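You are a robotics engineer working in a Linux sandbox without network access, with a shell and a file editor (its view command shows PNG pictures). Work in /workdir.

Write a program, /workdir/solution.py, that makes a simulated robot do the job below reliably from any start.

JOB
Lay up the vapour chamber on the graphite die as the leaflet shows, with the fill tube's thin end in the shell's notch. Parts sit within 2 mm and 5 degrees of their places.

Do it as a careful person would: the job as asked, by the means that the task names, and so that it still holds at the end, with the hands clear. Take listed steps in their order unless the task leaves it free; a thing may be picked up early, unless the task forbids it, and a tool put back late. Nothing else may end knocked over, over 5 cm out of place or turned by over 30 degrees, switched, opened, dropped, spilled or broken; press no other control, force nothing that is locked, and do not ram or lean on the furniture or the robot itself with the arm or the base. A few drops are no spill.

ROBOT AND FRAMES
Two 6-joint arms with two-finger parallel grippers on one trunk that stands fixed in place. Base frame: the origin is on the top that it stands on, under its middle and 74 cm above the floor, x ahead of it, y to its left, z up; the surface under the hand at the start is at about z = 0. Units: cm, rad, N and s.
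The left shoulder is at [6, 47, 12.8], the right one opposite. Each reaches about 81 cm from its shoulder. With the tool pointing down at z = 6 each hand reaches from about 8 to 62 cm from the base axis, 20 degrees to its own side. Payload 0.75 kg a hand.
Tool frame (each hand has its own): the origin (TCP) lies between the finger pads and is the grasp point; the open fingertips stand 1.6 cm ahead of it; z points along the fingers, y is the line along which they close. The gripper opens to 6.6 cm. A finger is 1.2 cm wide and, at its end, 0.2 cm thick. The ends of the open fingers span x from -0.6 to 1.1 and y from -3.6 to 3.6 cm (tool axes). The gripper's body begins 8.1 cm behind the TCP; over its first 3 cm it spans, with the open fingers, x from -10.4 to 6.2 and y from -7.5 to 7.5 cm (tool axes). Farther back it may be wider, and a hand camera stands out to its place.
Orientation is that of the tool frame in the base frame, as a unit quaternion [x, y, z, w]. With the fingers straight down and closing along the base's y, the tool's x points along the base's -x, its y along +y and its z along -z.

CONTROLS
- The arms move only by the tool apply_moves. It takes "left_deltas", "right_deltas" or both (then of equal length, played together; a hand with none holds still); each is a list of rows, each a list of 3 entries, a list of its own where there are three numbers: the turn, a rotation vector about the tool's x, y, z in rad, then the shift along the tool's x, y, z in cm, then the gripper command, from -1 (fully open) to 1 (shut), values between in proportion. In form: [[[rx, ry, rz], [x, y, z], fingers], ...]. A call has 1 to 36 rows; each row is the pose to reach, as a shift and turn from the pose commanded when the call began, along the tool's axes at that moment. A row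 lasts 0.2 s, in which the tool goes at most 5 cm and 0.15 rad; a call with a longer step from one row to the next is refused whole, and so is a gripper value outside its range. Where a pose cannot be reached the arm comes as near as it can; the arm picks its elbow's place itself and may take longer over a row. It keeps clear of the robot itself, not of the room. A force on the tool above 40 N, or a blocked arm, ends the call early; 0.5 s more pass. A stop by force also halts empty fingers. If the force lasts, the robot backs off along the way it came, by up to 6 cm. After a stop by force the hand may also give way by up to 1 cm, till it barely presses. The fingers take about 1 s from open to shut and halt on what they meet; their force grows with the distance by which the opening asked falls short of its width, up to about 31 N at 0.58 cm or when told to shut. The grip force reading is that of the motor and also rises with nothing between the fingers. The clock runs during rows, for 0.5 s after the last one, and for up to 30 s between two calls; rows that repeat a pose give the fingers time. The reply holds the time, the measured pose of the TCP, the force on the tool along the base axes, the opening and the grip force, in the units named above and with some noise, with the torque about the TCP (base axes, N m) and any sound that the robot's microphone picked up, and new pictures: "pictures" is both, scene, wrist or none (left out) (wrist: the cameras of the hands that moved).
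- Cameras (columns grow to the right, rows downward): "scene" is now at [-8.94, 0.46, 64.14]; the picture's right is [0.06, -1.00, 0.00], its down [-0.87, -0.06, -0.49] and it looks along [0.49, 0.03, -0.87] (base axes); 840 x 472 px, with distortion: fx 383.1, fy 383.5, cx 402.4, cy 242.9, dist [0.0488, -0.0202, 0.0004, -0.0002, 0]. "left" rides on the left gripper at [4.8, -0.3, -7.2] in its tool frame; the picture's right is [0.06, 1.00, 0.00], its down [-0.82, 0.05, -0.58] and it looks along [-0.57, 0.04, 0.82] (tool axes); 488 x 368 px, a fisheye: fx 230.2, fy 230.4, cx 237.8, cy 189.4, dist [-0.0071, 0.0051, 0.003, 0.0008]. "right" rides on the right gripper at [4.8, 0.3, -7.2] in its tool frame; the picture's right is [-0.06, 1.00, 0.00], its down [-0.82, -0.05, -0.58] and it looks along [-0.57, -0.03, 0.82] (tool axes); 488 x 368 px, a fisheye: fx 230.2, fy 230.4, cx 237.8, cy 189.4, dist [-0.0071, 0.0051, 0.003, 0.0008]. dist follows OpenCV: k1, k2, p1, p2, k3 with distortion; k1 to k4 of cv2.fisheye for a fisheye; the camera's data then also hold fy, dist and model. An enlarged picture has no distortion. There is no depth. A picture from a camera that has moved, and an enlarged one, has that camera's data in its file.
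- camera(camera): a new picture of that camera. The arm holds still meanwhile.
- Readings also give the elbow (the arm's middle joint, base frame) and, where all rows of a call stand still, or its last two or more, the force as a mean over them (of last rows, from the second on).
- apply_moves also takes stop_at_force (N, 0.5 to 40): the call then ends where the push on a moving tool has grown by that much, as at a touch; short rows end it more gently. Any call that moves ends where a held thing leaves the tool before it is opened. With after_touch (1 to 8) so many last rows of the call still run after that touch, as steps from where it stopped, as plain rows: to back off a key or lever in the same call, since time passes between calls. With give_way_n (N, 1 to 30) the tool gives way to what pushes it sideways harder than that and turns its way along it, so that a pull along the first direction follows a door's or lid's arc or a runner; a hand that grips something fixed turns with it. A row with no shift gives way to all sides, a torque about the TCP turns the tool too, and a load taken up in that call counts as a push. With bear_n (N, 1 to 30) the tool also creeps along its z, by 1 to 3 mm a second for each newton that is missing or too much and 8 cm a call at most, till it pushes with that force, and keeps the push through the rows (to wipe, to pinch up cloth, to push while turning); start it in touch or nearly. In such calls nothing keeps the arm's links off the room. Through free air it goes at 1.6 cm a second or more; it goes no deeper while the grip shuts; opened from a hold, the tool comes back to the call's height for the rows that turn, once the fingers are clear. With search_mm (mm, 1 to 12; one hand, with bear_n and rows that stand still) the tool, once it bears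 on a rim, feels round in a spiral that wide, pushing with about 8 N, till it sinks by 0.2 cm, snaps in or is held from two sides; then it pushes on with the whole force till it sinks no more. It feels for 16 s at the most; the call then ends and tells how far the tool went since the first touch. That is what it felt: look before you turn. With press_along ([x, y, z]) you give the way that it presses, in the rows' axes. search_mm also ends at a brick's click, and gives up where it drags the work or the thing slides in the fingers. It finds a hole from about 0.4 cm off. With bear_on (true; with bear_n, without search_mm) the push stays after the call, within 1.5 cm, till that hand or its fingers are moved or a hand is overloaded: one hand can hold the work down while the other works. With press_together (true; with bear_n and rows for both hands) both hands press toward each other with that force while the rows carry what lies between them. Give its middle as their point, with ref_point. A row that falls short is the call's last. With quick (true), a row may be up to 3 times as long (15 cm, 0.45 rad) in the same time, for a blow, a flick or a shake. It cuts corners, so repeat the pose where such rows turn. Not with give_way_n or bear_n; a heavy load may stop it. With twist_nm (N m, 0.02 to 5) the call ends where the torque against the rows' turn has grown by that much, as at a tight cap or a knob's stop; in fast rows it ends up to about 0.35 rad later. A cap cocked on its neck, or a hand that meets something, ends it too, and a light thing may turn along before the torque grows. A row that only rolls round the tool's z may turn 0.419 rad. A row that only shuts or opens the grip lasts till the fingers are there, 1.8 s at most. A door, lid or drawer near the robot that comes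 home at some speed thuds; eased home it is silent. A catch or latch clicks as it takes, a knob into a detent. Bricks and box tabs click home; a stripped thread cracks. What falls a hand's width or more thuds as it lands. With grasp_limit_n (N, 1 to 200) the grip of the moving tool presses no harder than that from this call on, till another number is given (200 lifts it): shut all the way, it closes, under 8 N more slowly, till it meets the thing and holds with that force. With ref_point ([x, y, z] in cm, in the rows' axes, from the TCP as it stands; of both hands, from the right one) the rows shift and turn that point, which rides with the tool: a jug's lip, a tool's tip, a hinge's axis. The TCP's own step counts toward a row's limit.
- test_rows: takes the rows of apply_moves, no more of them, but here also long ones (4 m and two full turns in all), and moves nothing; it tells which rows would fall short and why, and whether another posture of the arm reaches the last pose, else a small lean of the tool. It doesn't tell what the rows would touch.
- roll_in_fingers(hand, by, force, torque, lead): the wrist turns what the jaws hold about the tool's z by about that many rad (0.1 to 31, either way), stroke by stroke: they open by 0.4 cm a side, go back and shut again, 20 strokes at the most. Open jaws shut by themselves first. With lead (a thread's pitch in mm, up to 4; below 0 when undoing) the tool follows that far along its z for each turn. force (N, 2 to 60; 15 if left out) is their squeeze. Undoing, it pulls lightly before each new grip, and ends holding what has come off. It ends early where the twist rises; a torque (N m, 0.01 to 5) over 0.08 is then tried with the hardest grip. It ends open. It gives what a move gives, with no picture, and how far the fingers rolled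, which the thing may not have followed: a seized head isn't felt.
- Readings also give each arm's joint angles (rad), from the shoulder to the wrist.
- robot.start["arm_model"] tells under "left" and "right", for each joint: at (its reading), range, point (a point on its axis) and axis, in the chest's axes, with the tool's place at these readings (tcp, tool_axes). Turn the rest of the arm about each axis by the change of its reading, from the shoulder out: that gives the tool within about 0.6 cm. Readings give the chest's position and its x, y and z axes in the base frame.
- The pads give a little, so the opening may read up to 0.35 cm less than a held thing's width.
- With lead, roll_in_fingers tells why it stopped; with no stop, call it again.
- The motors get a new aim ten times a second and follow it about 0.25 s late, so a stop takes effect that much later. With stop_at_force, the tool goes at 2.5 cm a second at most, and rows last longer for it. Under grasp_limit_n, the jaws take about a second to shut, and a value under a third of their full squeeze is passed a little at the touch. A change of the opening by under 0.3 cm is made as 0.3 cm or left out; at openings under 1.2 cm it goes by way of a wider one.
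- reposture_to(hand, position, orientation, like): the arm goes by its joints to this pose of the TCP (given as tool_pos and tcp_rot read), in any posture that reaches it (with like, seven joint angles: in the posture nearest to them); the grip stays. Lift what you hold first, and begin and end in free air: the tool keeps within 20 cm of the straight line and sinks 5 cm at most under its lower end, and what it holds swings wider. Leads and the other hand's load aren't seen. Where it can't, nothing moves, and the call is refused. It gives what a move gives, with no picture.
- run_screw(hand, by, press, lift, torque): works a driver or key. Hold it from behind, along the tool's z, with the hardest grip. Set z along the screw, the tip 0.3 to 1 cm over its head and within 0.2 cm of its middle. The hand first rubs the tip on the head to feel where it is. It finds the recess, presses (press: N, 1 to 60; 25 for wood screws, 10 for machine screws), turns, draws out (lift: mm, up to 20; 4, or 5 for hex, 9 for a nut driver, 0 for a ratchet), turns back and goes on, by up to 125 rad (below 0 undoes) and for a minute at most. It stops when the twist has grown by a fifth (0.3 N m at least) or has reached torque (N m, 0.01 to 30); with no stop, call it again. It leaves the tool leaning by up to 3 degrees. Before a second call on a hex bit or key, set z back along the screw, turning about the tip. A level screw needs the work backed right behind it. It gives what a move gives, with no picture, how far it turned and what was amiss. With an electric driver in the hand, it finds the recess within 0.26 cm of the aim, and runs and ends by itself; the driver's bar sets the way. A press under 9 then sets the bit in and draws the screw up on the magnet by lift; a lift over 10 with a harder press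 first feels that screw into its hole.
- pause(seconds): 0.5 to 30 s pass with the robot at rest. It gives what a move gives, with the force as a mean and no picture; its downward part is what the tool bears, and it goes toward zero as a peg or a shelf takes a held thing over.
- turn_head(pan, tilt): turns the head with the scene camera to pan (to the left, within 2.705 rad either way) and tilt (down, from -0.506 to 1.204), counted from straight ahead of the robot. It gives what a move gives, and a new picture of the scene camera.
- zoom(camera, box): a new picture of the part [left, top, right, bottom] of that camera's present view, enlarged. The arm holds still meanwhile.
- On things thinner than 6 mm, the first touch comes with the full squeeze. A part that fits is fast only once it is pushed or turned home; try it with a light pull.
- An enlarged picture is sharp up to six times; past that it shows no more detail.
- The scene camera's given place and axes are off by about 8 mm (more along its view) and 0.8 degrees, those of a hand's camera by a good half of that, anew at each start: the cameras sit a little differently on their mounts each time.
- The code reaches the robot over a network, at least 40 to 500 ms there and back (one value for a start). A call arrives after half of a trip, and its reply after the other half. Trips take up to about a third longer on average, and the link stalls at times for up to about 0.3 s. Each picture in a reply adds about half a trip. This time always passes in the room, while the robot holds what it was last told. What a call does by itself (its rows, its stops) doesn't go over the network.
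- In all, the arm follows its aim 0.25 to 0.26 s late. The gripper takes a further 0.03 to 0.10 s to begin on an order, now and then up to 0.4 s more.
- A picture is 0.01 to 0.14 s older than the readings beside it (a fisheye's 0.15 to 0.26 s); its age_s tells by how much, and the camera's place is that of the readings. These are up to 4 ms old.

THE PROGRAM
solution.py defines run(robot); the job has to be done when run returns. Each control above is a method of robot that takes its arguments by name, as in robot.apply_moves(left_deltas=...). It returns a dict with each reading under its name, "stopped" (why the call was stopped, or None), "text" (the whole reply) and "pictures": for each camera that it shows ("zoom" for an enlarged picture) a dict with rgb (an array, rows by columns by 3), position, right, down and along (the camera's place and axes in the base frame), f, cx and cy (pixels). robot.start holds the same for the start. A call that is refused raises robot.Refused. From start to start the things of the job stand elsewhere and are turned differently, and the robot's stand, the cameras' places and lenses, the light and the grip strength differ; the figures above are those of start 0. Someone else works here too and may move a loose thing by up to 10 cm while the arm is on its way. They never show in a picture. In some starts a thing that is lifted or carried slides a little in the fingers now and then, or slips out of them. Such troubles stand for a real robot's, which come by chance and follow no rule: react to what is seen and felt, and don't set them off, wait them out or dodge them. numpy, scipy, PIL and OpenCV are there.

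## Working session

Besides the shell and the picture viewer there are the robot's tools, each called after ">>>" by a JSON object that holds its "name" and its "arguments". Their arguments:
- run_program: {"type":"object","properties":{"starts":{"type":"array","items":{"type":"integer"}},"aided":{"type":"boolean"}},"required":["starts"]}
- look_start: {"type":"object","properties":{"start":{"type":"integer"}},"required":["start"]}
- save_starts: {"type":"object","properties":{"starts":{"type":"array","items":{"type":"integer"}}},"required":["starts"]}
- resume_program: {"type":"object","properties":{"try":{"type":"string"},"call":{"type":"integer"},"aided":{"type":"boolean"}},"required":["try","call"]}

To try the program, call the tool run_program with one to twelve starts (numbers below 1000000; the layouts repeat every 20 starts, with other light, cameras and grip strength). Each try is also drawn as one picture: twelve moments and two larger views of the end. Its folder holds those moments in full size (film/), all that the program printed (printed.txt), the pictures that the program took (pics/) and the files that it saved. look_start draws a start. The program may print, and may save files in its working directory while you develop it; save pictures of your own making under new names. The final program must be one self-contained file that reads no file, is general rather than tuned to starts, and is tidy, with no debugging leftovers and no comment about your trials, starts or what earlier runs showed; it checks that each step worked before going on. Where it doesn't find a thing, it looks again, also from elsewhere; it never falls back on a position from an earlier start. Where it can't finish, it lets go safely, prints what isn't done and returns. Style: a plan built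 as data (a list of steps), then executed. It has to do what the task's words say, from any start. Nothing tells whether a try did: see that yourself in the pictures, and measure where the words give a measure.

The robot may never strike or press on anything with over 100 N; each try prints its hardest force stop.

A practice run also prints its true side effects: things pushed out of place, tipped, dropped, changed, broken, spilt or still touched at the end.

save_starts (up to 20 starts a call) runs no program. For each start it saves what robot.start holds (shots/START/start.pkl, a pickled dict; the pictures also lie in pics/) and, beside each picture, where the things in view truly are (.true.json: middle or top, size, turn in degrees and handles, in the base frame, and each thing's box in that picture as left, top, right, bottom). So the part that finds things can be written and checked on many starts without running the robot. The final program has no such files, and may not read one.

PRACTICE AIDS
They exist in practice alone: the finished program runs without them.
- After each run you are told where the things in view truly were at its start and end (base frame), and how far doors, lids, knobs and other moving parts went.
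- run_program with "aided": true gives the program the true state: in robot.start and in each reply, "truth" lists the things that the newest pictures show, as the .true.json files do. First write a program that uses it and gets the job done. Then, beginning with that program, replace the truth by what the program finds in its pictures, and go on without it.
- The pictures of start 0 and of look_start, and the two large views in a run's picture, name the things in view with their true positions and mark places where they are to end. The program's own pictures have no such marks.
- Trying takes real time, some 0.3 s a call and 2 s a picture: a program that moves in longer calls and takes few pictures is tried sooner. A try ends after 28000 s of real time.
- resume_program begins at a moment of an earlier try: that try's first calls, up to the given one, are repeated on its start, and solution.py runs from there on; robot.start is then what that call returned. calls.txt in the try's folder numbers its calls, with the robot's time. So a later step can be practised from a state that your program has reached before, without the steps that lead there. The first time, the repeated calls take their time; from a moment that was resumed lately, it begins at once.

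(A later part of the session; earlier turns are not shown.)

```bash
cd /workdir/dev; cat p9_job.py; cat dbg.py; cat ev.sh
```

```text
# ---------------------------------------------------------------- the job

@dataclass
class Step:
    """Sets one part on its seat, given in the frame of the thing that takes it."""
    title: str
    part: str
    on: str
    seat: tuple
    entry: float            # above the seat: where the part meets its pins, posts or forks
    floor: float = -9.0     # above the seat: how low the fingertips may go
    guided: bool = True     # whether those centre it from all sides


PLAN = [
    Step("shell on the die's pins", "shell", "die", (0, 0, BED_TOP), PIN_TOP - BED_TOP),
    Step("wick over the posts", "wick", "shell", (0, 0, FLOOR), POST_TOP - FLOOR,
         floor=RIM - FLOOR + 0.25),
    *[Step(f"ring on post {number}", "ring", "shell", (x, 0, FLOOR + WICK_H),
           POST_TOP - FLOOR - WICK_H, floor=0.1) for number, x in enumerate(POSTS, 1)],
    Step("fill tube in the forks and the notch", "tube", "die", (NOTCH_X, TUBE_Y, TUBE_Z), 0.7,
         guided=False),
    Step("closing sheet on the pins", "sheet", "die", (0, 0, BED_TOP + RIM),
         PIN_TOP - BED_TOP - RIM, floor=0.15),
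    Step("pressure block on the pins", "block", "die", (0, 0, BED_TOP + RIM + SHEET_H),
         PIN_TOP - BED_TOP - RIM - SHEET_H),
    Step("ring weight on the block's peg", "weight", "block", (0, 0, BLOCK_H), PEG_TOP - BLOCK_H),
]
ATTEMPTS, PATIENCE = 12, 2000       # how often, and for how many seconds, a step is tried
LOOKOUTS = list(product((12, 32), (-33, -11, 11, 33)))


class Job:
    """Carries out the steps of the plan, and begins a step anew when it goes wrong."""

    def __init__(self, robot):
        self.bench = Bench(robot)
        self.troubles = (Interrupted, robot.Refused, np.linalg.LinAlgError)
        self.grasp = self.drift = None
        self.fumbles = 0

    def clear_hands(self, but=None):
        for hand in self.bench.hands:
            if hand is not but:
                hand.park()

    def survey(self):
        self.clear_hands()
        for hand in self.bench.hands:
            self.bench.calibrate(hand)
        self.bench.survey()

    def scan(self, name, x, y):
        """Looks for a part from above this spot, with the camera of a hand."""
        bench = self.bench
        choices = [(hand, pose((x, y, TRAVEL_HEIGHT), tool_down(yaw)))
                   for hand in bench.hands for yaw in np.arange(4) * np.pi / 2]
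        costs = [site_cost(bench, hand, None, tips, FULL_OPENING)
                 + 20 * bench.ground.clutter(apply(tips, GRIPPER_BODY)) for hand, tips in choices]
        if min(costs) > 3:
            return
        hand, tips = choices[int(np.argmin(costs))]
        self.clear_hands(but=hand)
        hand.rise(TRAVEL_HEIGHT)
        hand.set_fingers(FULL_OPENING)
        hand.go(hand.reach(tips))
        with suppress(Interrupted):
            bench.look_at_die(hand, [(x, y, 0)])
        area = np.array([[x], [y]]) + [-11, 11]
        bench.find(name, bench.picture(hand.camera),
                   [(area, height) for height in (0.0, RACK_TOP, BED_TOP + RIM)])

    def locate(self, name, distrust):
        """A part of this name that is still to be used; a stray one comes first."""
        bench = self.bench
        for part in bench.named(name):
            if distrust and part.stray and not part.fixed:
                bench.lose(part)
        for spot in bench.lost_at[name] + [bench.named("die")[0].position[:2]] + LOOKOUTS:
            if bench.missing(name):
                self.scan(name, *spot)
        found = [part for part in bench.named(name) if not part.fixed]
        if not found:
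            raise Interrupted(f"the {name} is nowhere to be seen")
        return max(found, key=lambda part: part.stray)

    @staticmethod
    def steer(hand, goal, across, upright):
        """Strokes the fingertips to goal until they come to rest within this slack."""
        short = []
        for count in range(16):
            hand.stroke(goal, gain=max(0.25, 0.7 / (1 + count / 2)))
            miss = gap(goal, hand.jaws.frame)
            excess = max(np.hypot(norm(miss[:2]), 4 * miss[5]) / across, abs(miss[2]) / upright,
                         norm(miss[3:5]) / 0.03)
            if excess < 1 + max(0, count - 4) / 8:
                return
            short = short[-3:] + [-miss[2]]
            stuck = len(short) == 4 and min(short) > max(0.2, np.ptp(short))
            if stuck or (short[-1] > 0.3 and hand.push > 20):
                break
        raise Interrupted(f"the {hand.side} hand does not come to rest where it should")

    def sight(self, hand, part):
        """Looks at a part that is about to be taken, and at which way round it lies."""
        view = self.bench.look_at_part(hand, part)
        if part.kind.period > np.pi and self.bench.lies_reversed(view, part):
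            part.frame = part.frame @ flat(0, 0, 0, np.pi)
            raise Interrupted(f"the {part.name} lies the other way round")

    def approach(self, part, height):
        """Brings the open fingers to this height over the part, and looks at it."""
        hand, goal = self.grasp.hand, part.frame @ self.grasp.tips
        hand.set_fingers(openings(part)[0])
        hand.go(hand.reach(lifted(goal, height - goal[2, 3])))
        self.bench.calibrate(hand)
        self.sight(hand, part)

    def drag(self, part):
        """Draws a hemmed-in part into the open, under the shut fingertips."""
        hand = self.grasp.hand
        self.grasp.tips, shift = choose_drag(self.bench, hand, part)
        self.approach(part, TRAVEL_HEIGHT)
        self.approach(part, part.summit + 3)
        hand.grip(0, grasp_limit_n=part.kind.squeeze)
        goal = part.frame @ self.grasp.tips
        self.steer(hand, lifted(goal, 0.7), 0.15, 0.2)
        hand.go(*[hand.reach(pose(offset) @ goal, hand.joints)
                  for offset in (-0.7 * UP, shift - 0.7 * UP, shift + 1.5 * UP)], pace=0.4)
        part.frame = pose(shift) @ part.frame
        self.bench.lose(part)
        raise Interrupted(f"the {part.name} had to be drawn into the open first")

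    def pick(self, part):
        """Takes a part. Where it lies flat on something, the fingertips feel for that first."""
        tips, hand, kind = self.grasp.tips, self.grasp.hand, part.kind
        depth = kind.top - kind.grip[2] if kind.period else part.summit - (part.frame @ tips)[2, 3]
        self.approach(part, min(part.summit + 3, TRAVEL_HEIGHT))
        self.steer(hand, lifted(part.frame @ tips, depth + 0.7), 0.25, 0.25)
        self.sight(hand, part)
        goal = part.frame @ tips
        if self.bench.clearances(apply(goal, finger_points(hand.opening, [0])), part).min() > 0.4:
            self.steer(hand, goal, 0.15, 0.15 if part.stray else 0.1)
        else:
            self.steer(hand, lifted(goal, depth + 0.5), 0.12, 0.2)
            hand.go(hand.reach(lifted(goal, -0.55), hand.joints), pace=0.5)
            hand.set_fingers(kind.width + 0.4)
            hand.play([hand.aim] * 4)
        hand.grip(0, grasp_limit_n=kind.squeeze)
        if not hand.has(kind):
            raise Interrupted(f"the fingers missed the {part.name}")
        offset = gap(inverse(hand.jaws.frame) @ part.frame, inverse(tips))
        hand.held, hand.hold = part, nudge(inverse(tips), offset * [1, 0, 1, 1, 1, 0])
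        hand.arm.load = kind.mass

    def is_askew(self):
        """Whether the held part has turned so far in the fingers that it must be taken anew."""
        return norm(gap(self.grasp.hand.hold, inverse(self.grasp.tips))[3:]) > 0.45

    def watch(self, seat):
        """Looks at the held part; returns the step from its seat to where it is."""
        hand = self.grasp.hand
        corners = hand.held.shape.corners()
        self.bench.look_at_die(hand, np.vstack([hand.held.extent(), apply(seat, corners)]))
        if self.is_askew():
            raise Interrupted(f"the {hand.held.name} has turned in the fingers")
        return gap(hand.held.frame, seat)

    def over(self, seat, height):
        """Where the fingertips are when they hold the part this high over its seat."""
        return lifted(seat, height) @ inverse(self.grasp.hand.hold)

    def carry(self, step, seat):
        """Brings the held part over its seat, by way of a place where it does not hide the die."""
        hand = self.grasp.hand
        top = max(thing.summit for thing in self.bench.things if thing is not hand.held)
        goal = self.over(seat, top + 2.5 - seat[2, 3])
        side = min((1.25 * k * hand.held.kind.width * goal[:3, 1] for k in SIDES),
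                   key=lambda side: norm(goal[:3, 3] + side))
        back = 0.2 * max(hand.held.kind.size) * np.cross(goal[:3, 1], -UP)
        asides = [pose(offset * (1, 1, 0)) @ goal for offset in (side + back, side, -side)]
        hand.rise(goal[2, 3])
        hand.go(hand.reach(min(asides, key=lambda frame: hand.solve(frame) is None)))
        self.watch(seat)
        hand.go(*[hand.reach(self.over(seat, height), hand.joints)
                  for height in (top + 2.5 - seat[2, 3], step.entry + 1.8)])
        self.steer(hand, self.over(seat, step.entry + 1.1), 0.2, 0.25)
        self.watch(seat)
        self.drift = np.zeros(6)

    def lower(self, step, seat):
        """Lines the held part up and lowers it, looking after each move; tells if it is down."""
        hand, kind = self.grasp.hand, self.grasp.hand.held.kind
        release = release_height(step, kind, inverse(hand.hold))
        hover, stalls = max(step.entry + 0.25, release), 0

        def aside(miss):
            return np.hypot(norm(miss[:2]), miss[5] * max(kind.size) / 2 if kind.period else 0)

        if hand.held.position[2] < seat[2, 3] + step.entry:
            hand.rise(self.over(seat, hover + 0.5)[2, 3])
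        self.steer(hand, nudge(self.over(seat, hover), -self.drift), 0.07, 0.12)
        miss = self.watch(seat)
        if max(aside(miss + self.drift), 2 * norm(miss[3:5])) > 0.12:
            return False
        for count in range(12):
            threaded, left = miss[2] < step.entry - 0.28, miss[2] - release
            if left < 0.2 + 0.25 * stalls * threaded:
                offset, slant = (0.25, 0.18) if threaded and step.guided else (0.12, 0.09)
                return aside(miss) < offset and norm(miss[3:5]) < slant
            if aside(miss) > 0.3 or norm(miss[3:5]) > 0.18 or stalls > 3:
                return False
            before, wanted = miss, min(left + 0.05, 1.3 if threaded and not stalls else 0.9)
            if stalls or (count and aside(miss) > 0.12):
                hand.wiggle(np.r_[-miss[:2], -wanted])
            else:
                hand.shift(-wanted, pace=0.6)
            miss = self.watch(seat)
            stalls = stalls + 1 if before[2] - miss[2] < 0.3 * wanted else 0
            if count == 0 and release < step.entry:
                self.drift[:2] = 0.6 * (miss - before)[:2]
        return False

    def place(self, step, seat):
        for tries in range(9):
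            if tries % 3 == 0:
                self.carry(step, seat)
            if self.lower(step, seat):
                return
        raise Interrupted(f"the {step.part} does not go down onto its seat")

    @staticmethod
    def let_go(hand):
        width, hand.held, hand.arm.load = hand.opening, None, 0.0
        hand.grip(min(FULL_OPENING, width + 1.1))
        hand.rise(max(hand.jaws.position[2] + 2.5, PIN_TOP + 1))
        hand.grip(FULL_OPENING)

    def is_seated(self, step, part, seat):
        """Looks whether the part lies on its seat; if so, it counts as fixed from now on."""
        bench, hand, before = self.bench, self.grasp.hand, part.frame
        part.frame = seat
        view, fits = bench.look_at_die(hand, part.extent()), []
        for doubt in (spread(0.08, 0.002, 0.0005, 0.015), spread(0.1, 0.25, 0.04, 0.02)):
            part.frame = seat
            fit([view], part, bench.solids(), doubt)
            fits.append((evidence(view, part, bench.solids(), credit=1), gap(part.frame, seat)))
        (level, miss), (free, slant) = fits
        lift = slant[2] + norm(slant[3:5]) * max(part.kind.size) / 2
        part.fixed = bool(level > LIKELY and norm(miss[:2]) < (0.19 if step.guided else 0.15)
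                          and (lift < 0.25 or free < level + 0.08))
        part.frame = nudge(seat, miss) if part.fixed else before
        return part.fixed

    def attempt(self, step, failures):
        bench = self.bench
        if bench.missing("die"):
            raise Interrupted("the die is nowhere to be seen")
        seat = bench.named(step.on)[0].frame @ pose(step.seat)
        if not (self.grasp and self.grasp.hand.held):
            part = self.locate(step.part, distrust=failures % 4 == 3)
            bench.touched = True
            for _ in range(2 if part.stray else 1):
                self.grasp = choose_grasp(bench, step, part, seat, failures)
                part.frame = part.frame @ self.grasp.at_pick
                self.clear_hands(but=self.grasp.hand)
                self.grasp.hand.rise(TRAVEL_HEIGHT)
                self.approach(part, TRAVEL_HEIGHT)
            if norm(part.position - seat[:3, 3]) < 0.5 and self.is_seated(step, part, seat):
                return
            hemmed_in = room(bench, part, part.frame @ self.grasp.tips, openings(part)[0]) < 0.1
            if part.stray and self.fumbles >= (0 if hemmed_in else 2):
                self.fumbles = -1
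                self.drag(part)
            self.fumbles += 1
            self.pick(part)
            self.fumbles = 0
        part, seat = self.grasp.hand.held, seat @ self.grasp.at_seat
        bench.tried_seat = {part.name: seat}
        self.place(step, seat)
        part.stray = True
        self.let_go(self.grasp.hand)
        if not self.is_seated(step, part, seat):
            self.bench.lose(part)
            raise Interrupted(f"the {part.name} is not on its seat")

    def put_down(self, hand):
        """Sets the held part down on the bench."""
        part, goal = hand.held, choose_rest(self.bench, hand)
        try:
            for height in (TRAVEL_HEIGHT - goal[2, 3], 1.5):
                hand.go(hand.reach(lifted(goal, height)))
            self.steer(hand, goal, 0.5, 0.2)
        finally:
            self.bench.lose(part)
            self.let_go(hand)

    def recover(self, keep_hold):
        """Frees the hands after a trouble and, unless one still has its part, surveys anew."""
        for hand in (hand for hand in self.bench.hands if not hand.parked):
            hand.arm.doubt, hand.droop = Arm.UNTRIED, np.zeros(6)
            hand.play([hand.aim] * 4)
            if hand.held and not hand.has(hand.held.kind):
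                self.bench.lose(hand.held)
                hand.held, hand.arm.load = None, 0.0
            if not hand.held and hand.fingers == 1:
                self.let_go(hand)
            hand.rise(TRAVEL_HEIGHT)
            hand.repose(hand.joints)
            if hand.held and (self.is_askew() or not keep_hold):
                self.put_down(hand)
        if not any(hand.held for hand in self.bench.hands):
            self.survey()

    def do(self, step):
        """Tells whether the step got done."""
        deadline = self.bench.clock() + PATIENCE
        for failures in range(ATTEMPTS):
            try:
                self.attempt(step, failures)
                return True
            except self.troubles as trouble:
                print(f"{step.title}: {trouble}")
            late = self.bench.clock() > deadline
            for _ in range(3):
                with suppress(*self.troubles):
                    self.recover(keep_hold=failures % 3 < 2 and not late)
                    break
            if late:
                break
        return False


def run(robot):
    job = Job(robot)
    left = list(PLAN)
    with suppress(*job.troubles):
        job.survey()
    while left and job.do(left[0]):
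        left.pop(0)
    with suppress(*job.troubles):
        job.clear_hands()
    print("Not done: " + "; ".join(step.title for step in left) if left else "The lay-up is done.")


import pickle,time,traceback
np.set_printoptions(precision=2,suppress=True,linewidth=190)
REC=[];CLOCK=[0];NCALL=[0];LOOKS=[];SURVEYS=[]
class Tap:
    def __init__(s,r): s._r=r;s.start=r.start;s.Refused=r.Refused;REC.append(('start',{},r.start))
    def __getattr__(s,n):
        f=getattr(s._r,n)
        def g(**k):
            try: o=f(**k)
            except s.Refused as e: say('REFUSED',n,e);raise
            REC.append((n,k,o));NCALL[0]+=1
            if 'clock' in o: CLOCK[0]=o['clock']
            if o.get('stopped'): say('STOPPED',o['stopped'])
            ex=[l for l in o.get('text','').split('\n') if l.strip() and not l.startswith(('left_','right_','clock','chest','head','stopped')) and 'joints allow' not in l and 'stops so far' not in l and n not in('zoom','camera','pause')]
            if ex: say('TEXT',n,ex)
            return o
        return g
import builtins;TRACE=[]
def say(*a): TRACE.append(' '.join(map(str,('[%d %.0f]'%(NCALL[0],CLOCK[0]),*a))))
def print(*a): TRACE.append(' '.join(map(str,a)));builtins.print(*a)
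def md(g): return '%s mm %s deg'%((g[:3]*10).round(1),np.degrees(g[3:]).round(1))
def wrapm(cls,name,static=False):
    def deco(w):
        f=getattr(cls,name);g=lambda *a,**k:w(f,*a,**k);setattr(cls,name,staticmethod(g) if static else g)
    return deco
def snap(b): return [(t.name,t.frame.copy(),t.fixed) for t in b.things]
@wrapm(Bench,'calibrate')
def _(f,b,h):
    t=h.to_tips;c=h.calibrated;f(b,h)
    if not c: say('calib',h.side,h.calibrated,'cam from tips',inverse(h.to_tips)[:3,3],md(gap(h.to_tips,t)))
@wrapm(Bench,'survey')
def _(f,b,*a,**k):
    n0=NCALL[0];before=snap(b);r=f(b,*a,**k);SURVEYS.append(dict(call=n0,end=NCALL[0],before=before,things=snap(b),eye=b.eye.frame))
    for t in b.things: say('  thing',t.name,t.position,round(np.degrees(yaw_of(t.frame)),1),'tilt %.0f'%np.degrees(tilt_of(t.frame)),'STRAY'*bool(t.stray),'fixed'*bool(t.fixed))
    return r
@wrapm(Bench,'settle')
def _(f,b,v,t):
    s=f(b,v,t);say('   fit',t.name,t.position,'yaw %.0f tilt %.0f'%(np.degrees(yaw_of(t.frame)),np.degrees(tilt_of(t.frame))),round(s,3));return s
def _look(f,b,h,*a,**k):
    e=h.tips(h.joints);hold=h.hold;t0=time.time();n0=NCALL[0];before=snap(b);V=None
    try:
        V=f(b,h,*a,**k);return V
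    finally:
        txt=''
        if V:
            for t in b.things:
                tr=traces_of([V],[t],b.solids()) if norm(t.position-h.jaws.position)<22 else []
                for x in tr: x.match(2)
                if tr and len(tr[0].points)>25: txt+=' %s:%.2f'%(t.name[:4],agreement(tr))
        LOOKS.append(dict(call=n0,end=NCALL[0],side=h.side,before=before,things=snap(b),camera=h.camera.frame,expected=e@inverse(h.to_tips),jaws=h.jaws.frame,opening=h.opening,held=b.things.index(h.held) if h.held in b.things else None,joints=h.joints))
        say('look',h.side[0],h.jaws.position,'innov',md(gap(h.jaws.frame,e)),txt,('hold '+str(h.hold[:3,3])+' d '+md(gap(h.hold,hold))+(' MISS '+md(gap(h.held.frame,SEAT[0])) if SEAT else '')) if h.held else '','%.1fs'%(time.time()-t0))
SEAT=[]
wrapm(Bench,'look_at_die')(_look);wrapm(Bench,'look_at_part')(_look)
@wrapm(Hand,'stroke')
def _(f,h,frame,*a,**k):
    f(h,frame,*a,**k);say('   stroke',md(gap(h.jaws.frame,frame)))
@wrapm(Hand,'shift')
def _(f,h,d,*a,**k):
    j=h.jaws.frame;f(h,d,*a,**k);say('   shift %.2f'%d,md(gap(h.jaws.frame,j)),'F',REC[-1][2][h.side+'_wrist_force'])
@wrapm(Hand,'wiggle')
def _(f,h,d,*a,**k):
    j=h.jaws.frame;f(h,d,*a,**k);say('   wiggle',d,md(gap(h.jaws.frame,j)),'F',REC[-1][2][h.side+'_wrist_force'])
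@wrapm(Hand,'grip')
def _(f,h,o,**k):
    j=h.jaws.frame;f(h,o,**k);say('   grip %.1f'%o,'->',h.opening,REC[-1][2][h.side+'_gripper_force'],md(gap(h.jaws.frame,j)))
@wrapm(Job,'approach')
def _(f,j,p,h):
    g=j.grasp
    if h==TRAVEL_HEIGHT: say('PICK',p.name,g.hand.side,'cost %.2f'%g.cost,'tips',g.tips[:3,3],g.tips[:3,2],'at',p.position,'tilt %.0f'%np.degrees(tilt_of(p.frame)),'STRAY'*bool(p.stray))
    return f(j,p,h)
@wrapm(Job,'drag')
def _(f,j,p):
    say('DRAG',p.name,p.position);return f(j,p)
_cd=choose_drag
def choose_drag(b,h,p):
    t,s=_cd(b,h,p);w=p.frame@t;say('DRAG plan',w[:3,3],'z',w[:3,2],'y',w[:3,1],'shift',s,'room',room(b,p,w,0));return t,s
@wrapm(Job,'pick')
def _(f,j,p):
    say('   room %.2f'%room(j.bench,p,p.frame@j.grasp.tips,openings(p)[0]));return f(j,p)
@wrapm(Job,'lower')
def _(f,j,s,seat):
    r=f(j,s,seat);say('  lower',r);return r
@wrapm(Job,'carry')
def _(f,j,s,seat):
    SEAT[:]=[seat];say('PLACE',s.title,seat[:3,3]);return f(j,s,seat)
@wrapm(Job,'scan')
def _(f,j,*a):
    say('SCAN',*a);return f(j,*a)
@wrapm(Job,'recover')
def _(f,j,**k):
    say('RECOVER',k)
    try: return f(j,**k)
    except Exception as e: say('recover failed',repr(e));raise
@wrapm(Job,'let_go',True)
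def _(f,h):
    say('LET GO',h.held and h.held.position);return f(h)
_ev=evidence;EV=[]
def evidence(v,b,o,**k):
    e=_ev(v,b,o,**k);EV.append((e,b.frame));return e
@wrapm(Bench,'lies_reversed')
def _(f,b,v,p):
    m=[]
    for yaw in (0,np.pi):
        for t in matched(v,[Thing(p.name,p.frame@flat(0,0,0,yaw))],[x for x in b.solids() if x is not p]):
            m.append((t.support()-SEEN)[np.abs(np.abs(t.points[:,0])-p.kind.mark_x)<0.45].sum())
    say('      way round own, twin',np.array(m));return f(b,v,p)
@wrapm(Job,'is_seated')
def _(f,j,st,p,seat):
    r=f(j,st,p,seat);say('VERIFY',p.name,r,*['| %.2f %s'%(e[0],md(gap(e[1],seat))) for e in EV[-2:]]);return r
_run=run
def run(robot):
    t0=time.time()
    try: _run(Tap(robot))
    except Exception: print(traceback.format_exc())
    finally:
        say('real %.0f s'%(time.time()-t0));open('trace.txt','w').write('\n'.join(TRACE)+'\n');pickle.dump((REC,LOOKS,SURVEYS),open('rec.pkl','wb'))
FULL={'shell':'milled shell','wick':'holed wick','ring':'sintered ring','tube':'fill tube','sheet':'closing sheet','block':'pressure block','weight':'ring weight'}
CUR=[None]
def truth(name):
    for n,k,o in REC[::-1][:30]:
        t=o.get('truth')
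        t=t.get('things') if isinstance(t,dict) else t
        r=[(x['centre'],x['yaw'],x['tilt']) for x in t or [] if x['name']==FULL[name]]
        if r: return r
@wrapm(Job,'attempt')
def _(f,j,s,n):
    CUR[0]=s.part
    if n and truth(s.part): say('TRUTH',s.part,truth(s.part))
    return f(j,s,n)
_cand=candidates
def candidates(v,k,h,b,a,c,m=5):
    r=_cand(v,k,h,b,a,c,m)
    if CUR[0]: say('   cand h %.1f'%h,np.array(a).ravel().round(),*['%.2f@%s'%(s,f[:2,3].round(1)) for s,f in r[:4]])
    return r
#!/bin/bash
# short event list of runs
for d in /workdir/runs/$1*; do echo "== $(basename $d)"; grep -E "STRAY$|TRUTH|lower False|VERIFY|RECOVER|REFUSED|^[a-z].*: |real |Not done|Traceback|Error|SCAN|DRAG|FORCED|wiggle|TEXT" $(ls $d/trace.txt 2>/dev/null || echo $d/printed.txt) | grep -v "  thing" | grep -vE "${X:-zzzz}" | cut -c1-${W:-170}; done
```

>>> {"name": "run_program", "arguments": {"starts": [21,23,24,27,29,31,33,37,39,40], "aided": true}}

```text
start 21: the program ran to its end; ended at 1329 s after 664 calls; force stops 0; side effects: none; picture: runs/031_start21/film.png
truly, at the start (base frame, cm): milled shell middle [18.5, 24.1, 2.3], turned -63.0 degrees; holed wick middle [26.1, 27.9, 1.9], turned -63.0 degrees; sintered ring middle [19.3, -4.6, 2.0], turned -66.0 degrees; sintered ring middle [21.1, -8.7, 2.0], turned -66.0 degrees; sintered ring middle [23.0, -12.8, 2.0], turned -66.0 degrees; fill tube middle [18.2, -12.6, 2.2], turned -66.0 degrees; closing sheet middle [33.7, 31.8, 1.9], turned -63.0 degrees; pressure block middle [35.2, -17.1, 1.5], turned -56.0 degrees; ring weight middle [22.2, -32.1, 1.3], turned 43.0 degrees; ribbed board middle [26.1, 27.9, 0.9], turned -63.0 degrees; pegged board middle [18.8, -9.8, 1.1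], turned -66.0 degrees; lay-up leaflet middle [56.5, 11.2, 13.3], turned -92.0 degrees
truly, at the end (base frame, cm): milled shell middle [35.0, 5.0, 3.9], turned -90.0 degrees; sintered ring middle [19.3, -4.6, 2.0], turned -66.0 degrees; fill tube middle [18.2, -12.5, 2.2], turned -66.0 degrees; closing sheet middle [33.7, 31.8, 1.9], turned -63.0 degrees; pressure block middle [35.0, 5.0, 5.9], turned 90.0 degrees; ring weight middle [34.9, 4.9, 7.3], turned 93.0 degrees; ribbed board middle [26.1, 27.9, 0.9], turned -63.0 degrees; shell carton middle [59.5, 55.0, 5.5], turned -86.0 degrees; mesh roll middle [61.5, -51.5, 8.0], turned -105.0 degrees; mesh roll middle [63.0, -42.0, 8.0], turned -80.0 degrees
shell on the die's pins: stopped in row 5 (left hand): the held thing left the tool; the commanded pose is now the measured one
ring on post 1: forced drop
ring on post 1: stopped in row 3 (left hand): the held thing left the tool; the commanded pose is now the measured one
ring on post 1: the fingers missed the ring
ring on post 1: the fingers missed the ring
ring on post 1: the ring had to be drawn into the open first
pressure block on the pins: the block has turned in the fingers
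ring weight on the block's peg: forced drop
The lay-up is done.

start 23: the program ran to its end; ended at 971 s after 465 calls; force stops 0; side effects: none; picture: runs/031_start23/film.png
truly, at the start (base frame, cm): milled shell middle [20.8, 31.0, 2.3], turned -61.0 degrees; holed wick middle [28.2, 35.1, 1.9], turned -61.0 degrees; sintered ring middle [12.8, -5.8, 2.0], turned -89.0 degrees; sintered ring middle [12.9, -10.3, 2.0], turned -89.0 degrees; sintered ring middle [13.0, -14.8, 2.0], turned -89.0 degrees; fill tube middle [8.7, -12.7, 2.2], turned -89.0 degrees; closing sheet middle [35.7, 39.1, 1.9], turned -61.0 degrees; pressure block middle [32.8, -20.1, 1.5], turned -130.0 degrees; ring weight middle [38.0, 2.1, 1.3], turned 111.0 degrees; mesh roll middle [56.5, -46.5, 8.0], turned -105.0 degrees; mesh roll middle [58.0, -37.0, 8.0], turned -80.0 degrees; ribbed board middle [28.2, 35.1, 0.9], turned -61.0 degrees; shell carton middle [54.5, 60.0, 5.5], turned -86.0 degrees; fan carton middle [78.0, -40.5, 5.5], turned 88.0 degrees; lay-up leaflet middle [53.9, 10.0, 13.3], turned -90.0 degrees
truly, at the end (base frame, cm): milled shell middle [30.0, 10.0, 3.9], turned -90.0 degrees; holed wick middle [30.0, 10.0, 3.7], turned -90.0 degrees; sintered ring middle [13.0, -14.8, 2.0], turned -89.0 degrees; fill tube middle [8.7, -12.7, 2.2], turned -89.0 degrees; closing sheet middle [35.7, 39.1, 1.9], turned -61.0 degrees; pressure block middle [30.0, 10.1, 5.9], turned 90.0 degrees; ring weight middle [30.1, 10.0, 7.3], turned 138.0 degrees; ribbed board middle [28.2, 35.1, 0.9], turned -61.0 degrees; mesh roll middle [56.5, -46.5, 8.0], turned -105.0 degrees; shell carton middle [54.5, 60.0, 5.5], turned -86.0 degrees;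 mesh roll middle [58.0, -37.0, 8.0], turned -80.0 degrees
ring on post 1: forced drop
ring on post 2: the ring has turned in the fingers
ring weight on the block's peg: forced drop
The lay-up is done.

start 24: the program ran to its end; ended at 1189 s after 584 calls; force stops 0; side effects: none; picture: runs/031_start24/film.png
truly, at the start (base frame, cm): milled shell middle [26.8, 23.2, 2.3], turned -84.0 degrees; holed wick middle [35.2, 24.1, 1.9], turned -84.0 degrees; sintered ring middle [19.3, -5.6, 2.0], turned -70.0 degrees; sintered ring middle [20.8, -9.8, 2.0], turned -70.0 degrees; sintered ring middle [22.3, -14.0, 2.0], turned -70.0 degrees; fill tube middle [17.6, -13.4, 2.2], turned -70.0 degrees; closing sheet middle [43.7, 24.9, 1.9], turned -84.0 degrees; pressure block middle [36.1, -21.0, 1.5], turned -109.0 degrees; ring weight middle [57.0, -28.4, 1.3], turned -117.0 degrees; ribbed board middle [35.2, 24.1, 0.9], turned -84.0 degrees; pegged board middle [18.4, -10.7, 1.1], turned -70.0 degrees; lay-up leaflet middle [61.2, 3.6, 13.3], turned -88.0 degrees
truly, at the end (base frame, cm): milled shell middle [40.0, 0.0, 3.9], turned -90.0 degrees; holed wick middle [40.1, -0.1, 3.7], turned 90.0 degrees; sintered ring middle [40.1, 2.8, 4.0], turned -53.0 degrees; sintered ring middle [22.3, -14.0, 2.0], turned -70.0 degrees; fill tube middle [17.6, -13.4, 2.2], turned -70.0 degrees; closing sheet middle [43.7, 24.9, 1.9], turned -84.0 degrees; pressure block middle [40.0, 0.0, 5.9], turned 90.0 degrees; ring weight middle [40.0, -0.1, 7.3], turned -70.0 degrees; ribbed board middle [35.2, 24.1, 0.9], turned -84.0 degrees; shell carton middle [64.5, 50.0, 5.5], turned -86.0 degrees
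shell on the die's pins: the shell has turned in the fingers
shell on the die's pins: stopped in row 1 (right hand): the held thing left the tool; the commanded pose is now the measured one
ring on post 1: forced drop
pressure block on the pins: the block is not where it was
ring weight on the block's peg: forced drop
The lay-up is done.

start 27: the program ran to its end; ended at 1464 s after 691 calls; force stops 0; side effects: none; picture: runs/031_start27/film.png
truly, at the start (base frame, cm): milled shell middle [-0.1, 15.6, 2.3], turned -96.0 degrees; holed wick middle [8.3, 14.6, 1.9], turned -96.0 degrees; sintered ring middle [13.5, -24.2, 2.0], turned -128.0 degrees; sintered ring middle [10.7, -27.7, 2.0], turned -128.0 degrees; sintered ring middle [8.0, -31.3, 2.0], turned -128.0 degrees; fill tube middle [5.9, -26.9, 2.2], turned -128.0 degrees; closing sheet middle [16.8, 13.7, 1.9], turned -96.0 degrees; pressure block middle [31.6, -32.9, 1.5], turned 65.0 degrees; ring weight middle [34.0, -6.9, 1.3], turned -144.0 degrees; shell carton middle [49.5, 45.0, 5.5], turned -86.0 degrees; mesh roll middle [53.0, -52.0, 8.0], turned -80.0 degrees; pegged board middle [8.7, -26.1, 1.1], turned -128.0 degrees; lay-up leaflet middle [48.9, -5.0, 13.3], turned -90.0 degrees; mesh roll middle [51.5, -61.5, 8.0], turned -105.0 degrees
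truly, at the end (base frame, cm): milled shell middle [25.1, -5.0, 3.9], turned -90.0 degrees; holed wick middle [25.1, -5.0, 3.7], turned 90.0 degrees; sintered ring middle [13.5, -24.2, 2.0], turned -128.0 degrees; sintered ring middle [25.1, -2.1, 4.0], turned -68.0 degrees; fill tube middle [5.9, -26.9, 2.2], turned -128.0 degrees; closing sheet middle [16.8, 13.7, 1.9], turned -96.0 degrees; pressure block middle [25.0, -4.9, 5.9], turned -90.0 degrees; ring weight middle [25.0, -4.9, 7.3], turned -51.0 degrees; shell carton middle [49.5, 45.0, 5.5], turned -86.0 degrees; mesh roll middle [53.0, -52.0, 8.0], turned -80.0 degrees; mesh roll middle [51.5, -61.5, 8.0], turned -105.0 degrees; pegged board middle [8.7, -26.1, 1.1], turned -128.0 degrees
wick over the posts: the wick has turned in the fingers
wick over the posts: stopped in row 4 (left hand): the held thing left the tool; the commanded pose is now the measured one
wick over the posts: the wick had to be drawn into the open first
wick over the posts: the fingers missed the wick
wick over the posts: the wick had to be drawn into the open first
wick over the posts: the fingers missed the wick
ring on post 1: forced drop
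ring weight on the block's peg: forced drop
The lay-up is done.

start 29: the program ran to its end; ended at 1028 s after 540 calls; force stops 0; side effects: none; picture: runs/031_start29/film.png
truly, at the start (base frame, cm): milled shell middle [21.0, 28.1, 2.3], turned -62.0 degrees; holed wick middle [28.5, 32.0, 1.9], turned -62.0 degrees; sintered ring middle [22.9, 1.3, 2.0], turned -83.0 degrees; sintered ring middle [23.5, -3.2, 2.0], turned -83.0 degrees; sintered ring middle [24.0, -7.7, 2.0], turned -83.0 degrees; fill tube middle [19.5, -6.0, 2.2], turned -83.0 degrees; closing sheet middle [36.1, 36.0, 1.9], turned -62.0 degrees; pressure block middle [35.2, -15.3, 1.5], turned -51.0 degrees; ring weight middle [26.1, -26.7, 1.3], turned -99.0 degrees; pegged board middle [20.9, -3.5, 1.1], turned -83.0 degrees; ribbed board middle [28.5, 32.0, 0.9], turned -62.0 degrees; lay-up leaflet middle [59.5, 13.3, 13.3], turned -97.0 degrees
truly, at the end (base frame, cm): milled shell middle [40.0, 10.0, 3.9], turned -90.0 degrees; holed wick middle [40.0, 10.0, 3.7], turned -89.0 degrees; sintered ring middle [24.0, -7.5, 2.0], turned -83.0 degrees; fill tube middle [19.5, -5.9, 2.2], turned -83.0 degrees; closing sheet middle [36.1, 36.0, 1.9], turned -62.0 degrees; pressure block middle [40.0, 9.9, 5.9], turned -90.0 degrees; ring weight middle [40.0, 9.9, 7.3], turned -143.0 degrees; ribbed board middle [28.5, 32.0, 0.9], turned -62.0 degrees; mesh roll middle [66.5, -46.5, 8.0], turned -105.0 degrees
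wick over the posts: the wick has turned in the fingers
wick over the posts: stopped in row 12 (left hand): the held thing left the tool; the commanded pose is now the measured one
ring on post 1: forced drop
pressure block on the pins: the right hand does not come to rest where it should
ring weight on the block's peg: forced drop
The lay-up is done.

start 31: the program ran to its end; ended at 1552 s after 758 calls; force stops 0; side effects: none; picture: runs/031_start31/film.png
truly, at the start (base frame, cm): milled shell middle [6.4, 27.0, 2.3], turned -94.0 degrees; holed wick middle [14.9, 26.4, 1.9], turned -94.0 degrees; sintered ring middle [16.3, -17.4, 2.0], turned -96.0 degrees; sintered ring middle [15.8, -21.9, 2.0], turned -96.0 degrees; sintered ring middle [15.3, -26.4, 2.0], turned -96.0 degrees; fill tube middle [11.4, -23.7, 2.2], turned -96.0 degrees; closing sheet middle [23.3, 25.7, 1.9], turned -94.0 degrees; pressure block middle [1.3, -16.8, 1.5], turned 67.0 degrees; ring weight middle [25.2, -16.4, 1.3], turned 89.0 degrees; lay-up leaflet middle [40.7, -1.1, 13.3], turned -94.0 degrees; pegged board middle [13.2, -21.6, 1.1], turned -96.0 degrees; ribbed board middle [14.9, 26.4, 0.9], turned -94.0 degrees; mesh roll middle [48.0, -47.0, 8.0], turned -80.0 degrees; shell carton middle [44.5, 50.0, 5.5], turned -86.0 degrees
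truly, at the end (base frame, cm): milled shell middle [20.0, 0.0, 3.9], turned -90.0 degrees; holed wick middle [20.1, 0.0, 3.7], turned -90.0 degrees; sintered ring middle [16.3, -17.4, 2.0], turned -96.0 degrees; sintered ring middle [7.2, 1.0, 0.2], turned -168.0 degrees; sintered ring middle [15.3, -26.4, 2.0], turned -96.0 degrees; fill tube middle [11.4, -23.7, 2.2], turned -96.0 degrees; closing sheet middle [23.3, 25.7, 1.9], turned -94.0 degrees; pressure block middle [1.3, -16.8, 1.5], turned 67.0 degrees; ring weight middle [25.2, -16.4, 1.3], turned 89.0 degrees; shell carton middle [44.5, 50.0, 5.5], turned -86.0 degrees; mesh roll middle [48.0, -47.0, 8.0], turned -80.0 degrees; mesh roll middle [46.5, -56.5, 8.0], turned -105.0 degrees; ribbed board middle [14.9, 26.4, 0.9], turned -94.0 degrees; pegged board middle [13.2, -21.6, 1.1], turned -96.0 degrees
wick over the posts: stopped in row 9 (left hand): the held thing left the tool; the commanded pose is now the measured one
wick over the posts: the wick had to be drawn into the open first
wick over the posts: the wick has turned in the fingers
wick over the posts: stopped in row 3 (left hand): the held thing left the tool; the commanded pose is now the measured one
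wick over the posts: stopped in row 3 (left hand): the held thing left the tool; the commanded pose is now the measured one
ring on post 1: forced drop
ring on post 1: the right hand does not come to rest where it should
ring on post 1: the left hand does not come to rest where it should
ring on post 1: the left hand does not come to rest where it should
ring on post 1: the left hand does not come to rest where it should
ring on post 1: the left hand does not come to rest where it should
ring on post 1: the right hand does not come to rest where it should
ring on post 1: the right hand does not come to rest where it should
ring on post 1: the left hand does not come to rest where it should
ring on post 1: the right hand does not come to rest where it should
ring on post 1: the right hand does not come to rest where it should
ring on post 1: the right hand does not come to rest where it should
Not done: ring on post 1; ring on post 2; pressure block on the pins; ring weight on the block's peg

start 33: the program ran to its end; ended at 1025 s after 544 calls; force stops 0; side effects: none; picture: runs/031_start33/film.png
truly, at the start (base frame, cm): milled shell middle [16.9, 26.3, 2.3], turned -106.0 degrees; holed wick middle [25.0, 24.0, 1.9], turned -106.0 degrees; sintered ring middle [15.6, -11.2, 2.0], turned -107.0 degrees; sintered ring middle [14.3, -15.5, 2.0], turned -107.0 degrees; sintered ring middle [13.0, -19.8, 2.0], turned -107.0 degrees; fill tube middle [9.6, -16.5, 2.2], turned -107.0 degrees; closing sheet middle [33.2, 21.6, 1.9], turned -106.0 degrees; pressure block middle [32.3, -22.5, 1.5], turned 83.0 degrees; ring weight middle [37.6, -7.4, 1.3], turned -37.0 degrees; ribbed board middle [25.0, 24.0, 0.9], turned -106.0 degrees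; lay-up leaflet middle [54.2, 0.0, 13.3], turned -90.0 degrees; pegged board middle [11.8, -14.8, 1.1], turned -107.0 degrees
truly, at the end (base frame, cm): milled shell middle [30.0, 0.0, 3.9], turned -90.0 degrees; holed wick middle [30.0, -0.1, 3.7], turned -90.0 degrees; sintered ring middle [13.0, -19.9, 2.0], turned -107.0 degrees; fill tube middle [9.6, -16.5, 2.2], turned -107.0 degrees; closing sheet middle [33.2, 21.6, 1.9], turned -106.0 degrees; pressure block middle [30.0, 0.1, 5.9], turned 90.0 degrees; ring weight middle [30.0, 0.1, 7.3], turned -55.0 degrees; ribbed board middle [25.0, 24.0, 0.9], turned -106.0 degrees; shell carton middle [54.5, 50.0, 5.5], turned -86.0 degrees; mesh roll middle [56.5, -56.5, 8.0], turned -105.0 degrees; mesh roll middle [58.0, -47.0, 8.0], turned -80.0 degrees; pegged board middle [11.8, -14.8, 1.1], turned -107.0 degrees
shell on the die's pins: the shell has turned in the fingers
ring on post 1: forced drop
ring weight on the block's peg: forced drop
ring weight on the block's peg: stopped in row 8 (right hand): the held thing left the tool; the commanded pose is now the measured one
The lay-up is done.

start 37: the program ran to its end; ended at 1087 s after 297 calls; force stops 0; side effects: none; picture: runs/031_start37/film.png
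truly, at the start (base frame, cm): milled shell middle [17.6, 23.6, 2.3], turned -118.0 degrees; holed wick middle [25.1, 19.6, 1.9], turned -118.0 degrees; sintered ring middle [16.6, -20.6, 2.0], turned -70.0 degrees; sintered ring middle [18.2, -24.8, 2.0], turned -70.0 degrees; sintered ring middle [19.7, -29.1, 2.0], turned -70.0 degrees; fill tube middle [15.0, -28.5, 2.2], turned -70.0 degrees; closing sheet middle [32.6, 15.6, 1.9], turned -118.0 degrees; pressure block middle [27.5, -45.9, 1.5], turned 170.0 degrees; ring weight middle [34.7, -32.0, 1.3], turned -58.0 degrees; shell carton middle [54.5, 40.0, 5.5], turned -86.0 degrees; pegged board middle [15.7, -25.8, 1.1], turned -70.0 degrees; lay-up leaflet middle [54.2, -5.1, 13.3], turned -88.0 degrees; ribbed board middle [25.1, 19.6, 0.9], turned -118.0 degrees; mesh roll middle [58.0, -57.0, 8.0], turned -80.0 degrees
truly, at the end (base frame, cm): milled shell middle [30.0, -10.0, 3.9], turned -90.0 degrees; holed wick middle [30.0, -10.0, 3.7], turned -90.0 degrees; sintered ring middle [27.0, -9.0, 2.5], turned 25.0 degrees; sintered ring middle [18.1, -24.8, 2.0], turned -70.0 degrees; sintered ring middle [19.7, -29.1, 2.0], turned -70.0 degrees; fill tube middle [15.0, -28.5, 2.2], turned -70.0 degrees; closing sheet middle [32.6, 15.6, 1.9], turned -118.0 degrees; pressure block middle [27.5, -45.9, 1.5], turned 170.0 degrees; ring weight middle [34.7, -32.0, 1.3], turned -58.0 degrees; pegged board middle [15.7, -25.8, 1.1], turned -70.0 degrees; shell carton middle [54.5, 40.0, 5.5], turned -86.0 degrees; mesh roll middle [58.0, -57.0, 8.0], turned -80.0 degrees; ribbed board middle [25.1, 19.6, 0.9], turned -118.0 degrees; mesh roll middle [56.5, -66.5, 8.0], turned -105.0 degrees
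ring on post 1: forced drop
ring on post 1: the ring is not where it was
ring on post 1: the ring is not where it was
ring on post 1: the ring is not where it was
Not done: ring on post 1; ring on post 2; pressure block on the pins; ring weight on the block's peg

start 39: the program ran to its end; ended at 986 s after 517 calls; force stops 0; side effects: none; picture: runs/031_start39/film.png
truly, at the start (base frame, cm): milled shell middle [23.7, 24.3, 2.3], turned -105.0 degrees; holed wick middle [31.9, 22.1, 1.9], turned -105.0 degrees; sintered ring middle [18.6, -19.6, 2.0], turned -66.0 degrees; sintered ring middle [20.5, -23.7, 2.0], turned -66.0 degrees; sintered ring middle [22.4, -27.8, 2.0], turned -66.0 degrees; fill tube middle [17.6, -27.5, 2.2], turned -66.0 degrees; closing sheet middle [40.1, 20.0, 1.9], turned -105.0 degrees; pressure block middle [33.1, -30.1, 1.5], turned 94.0 degrees; ring weight middle [42.7, 2.8, 1.3], turned -69.0 degrees; ribbed board middle [31.9, 22.1, 0.9], turned -105.0 degrees; pegged board middle [18.1, -24.7, 1.1], turned -66.0 degrees; lay-up leaflet middle [58.9, -5.0, 13.3], turned -90.0 degrees
truly, at the end (base frame, cm): milled shell middle [35.0, -5.0, 3.9], turned -90.0 degrees; sintered ring middle [18.6, -19.5, 2.0], turned -66.0 degrees; fill tube middle [17.6, -27.5, 2.2], turned -66.0 degrees; closing sheet middle [40.1, 20.0, 1.9], turned -105.0 degrees; pressure block middle [35.0, -5.0, 5.9], turned 90.0 degrees; ring weight middle [35.0, -5.0, 7.3], turned -30.0 degrees; pegged board middle [18.1, -24.7, 1.1], turned -66.0 degrees; ribbed board middle [31.9, 22.1, 0.9], turned -105.0 degrees; shell carton middle [59.5, 45.0, 5.5], turned -86.0 degrees; mesh roll middle [63.0, -52.0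, 8.0], turned -80.0 degrees; mesh roll middle [61.5, -61.5, 8.0], turned -105.0 degrees
shell on the die's pins: stopped in row 1 (left hand): the held thing left the tool; the commanded pose is now the measured one
ring on post 1: forced drop
ring on post 2: the ring has turned in the fingers
ring weight on the block's peg: forced drop
The lay-up is done.

start 40: the program ran to its end; ended at 1008 s after 524 calls; force stops 0; side effects: none; picture: runs/031_start40/film.png
truly, at the start (base frame, cm): milled shell middle [4.0, 25.1, 2.3], turned -94.0 degrees; holed wick middle [12.4, 24.5, 1.9], turned -94.0 degrees; sintered ring middle [21.2, -19.0, 2.0], turned -95.0 degrees; sintered ring middle [20.8, -23.5, 2.0], turned -95.0 degrees; sintered ring middle [20.3, -27.9, 2.0], turned -95.0 degrees; fill tube middle [16.3, -25.3, 2.2], turned -95.0 degrees; closing sheet middle [20.9, 23.9, 1.9], turned -94.0 degrees; pressure block middle [5.6, -12.6, 1.5], turned 106.0 degrees; ring weight middle [30.2, -12.5, 1.3], turned -46.0 degrees; lay-up leaflet middle [46.6, 16.0, 13.3], turned -91.0 degrees; pegged board middle [18.2, -23.2, 1.1], turned -95.0 degrees; ribbed board middle [12.4, 24.5, 0.9], turned -94.0 degrees; mesh roll middle [53.0, -42.0, 8.0], turned -80.0 degrees
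truly, at the end (base frame, cm): milled shell middle [25.0, 5.0, 3.9], turned -90.0 degrees; holed wick middle [25.0, 5.0, 3.7], turned -90.0 degrees; sintered ring middle [25.0, 5.0, 4.0], turned -113.0 degrees; sintered ring middle [20.8, -23.5, 2.0], turned -96.0 degrees; sintered ring middle [25.0, 7.8, 4.0], turned 82.0 degrees; fill tube middle [16.3, -25.3, 2.2], turned -96.0 degrees; closing sheet middle [20.9, 23.9, 1.9], turned -94.0 degrees; pressure block middle [25.0, 5.0, 5.9], turned 90.0 degrees; ring weight middle [25.0, 5.0, 7.3], turned -30.0 degrees; mesh roll middle [51.5, -51.5, 8.0], turned -105.0 degrees; shell carton middle [49.5, 55.0, 5.5], turned -86.0 degrees; mesh roll middle [53.0, -42.0, 8.0], turned -80.0 degrees; pegged board middle [18.2, -23.2, 1.1], turned -96.0 degrees; ribbed board middle [12.4, 24.5, 0.9], turned -94.0 degrees; lay-up leaflet middle [46.6, 16.0, 13.3], turned -91.0 degrees
wick over the posts: stopped in row 4 (left hand): the held thing left the tool; the commanded pose is now the measured one
ring on post 1: forced drop
ring on post 2: the ring has turned in the fingers
pressure block on the pins: the block is not where it was
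ring weight on the block's peg: forced drop
The lay-up is done.
```

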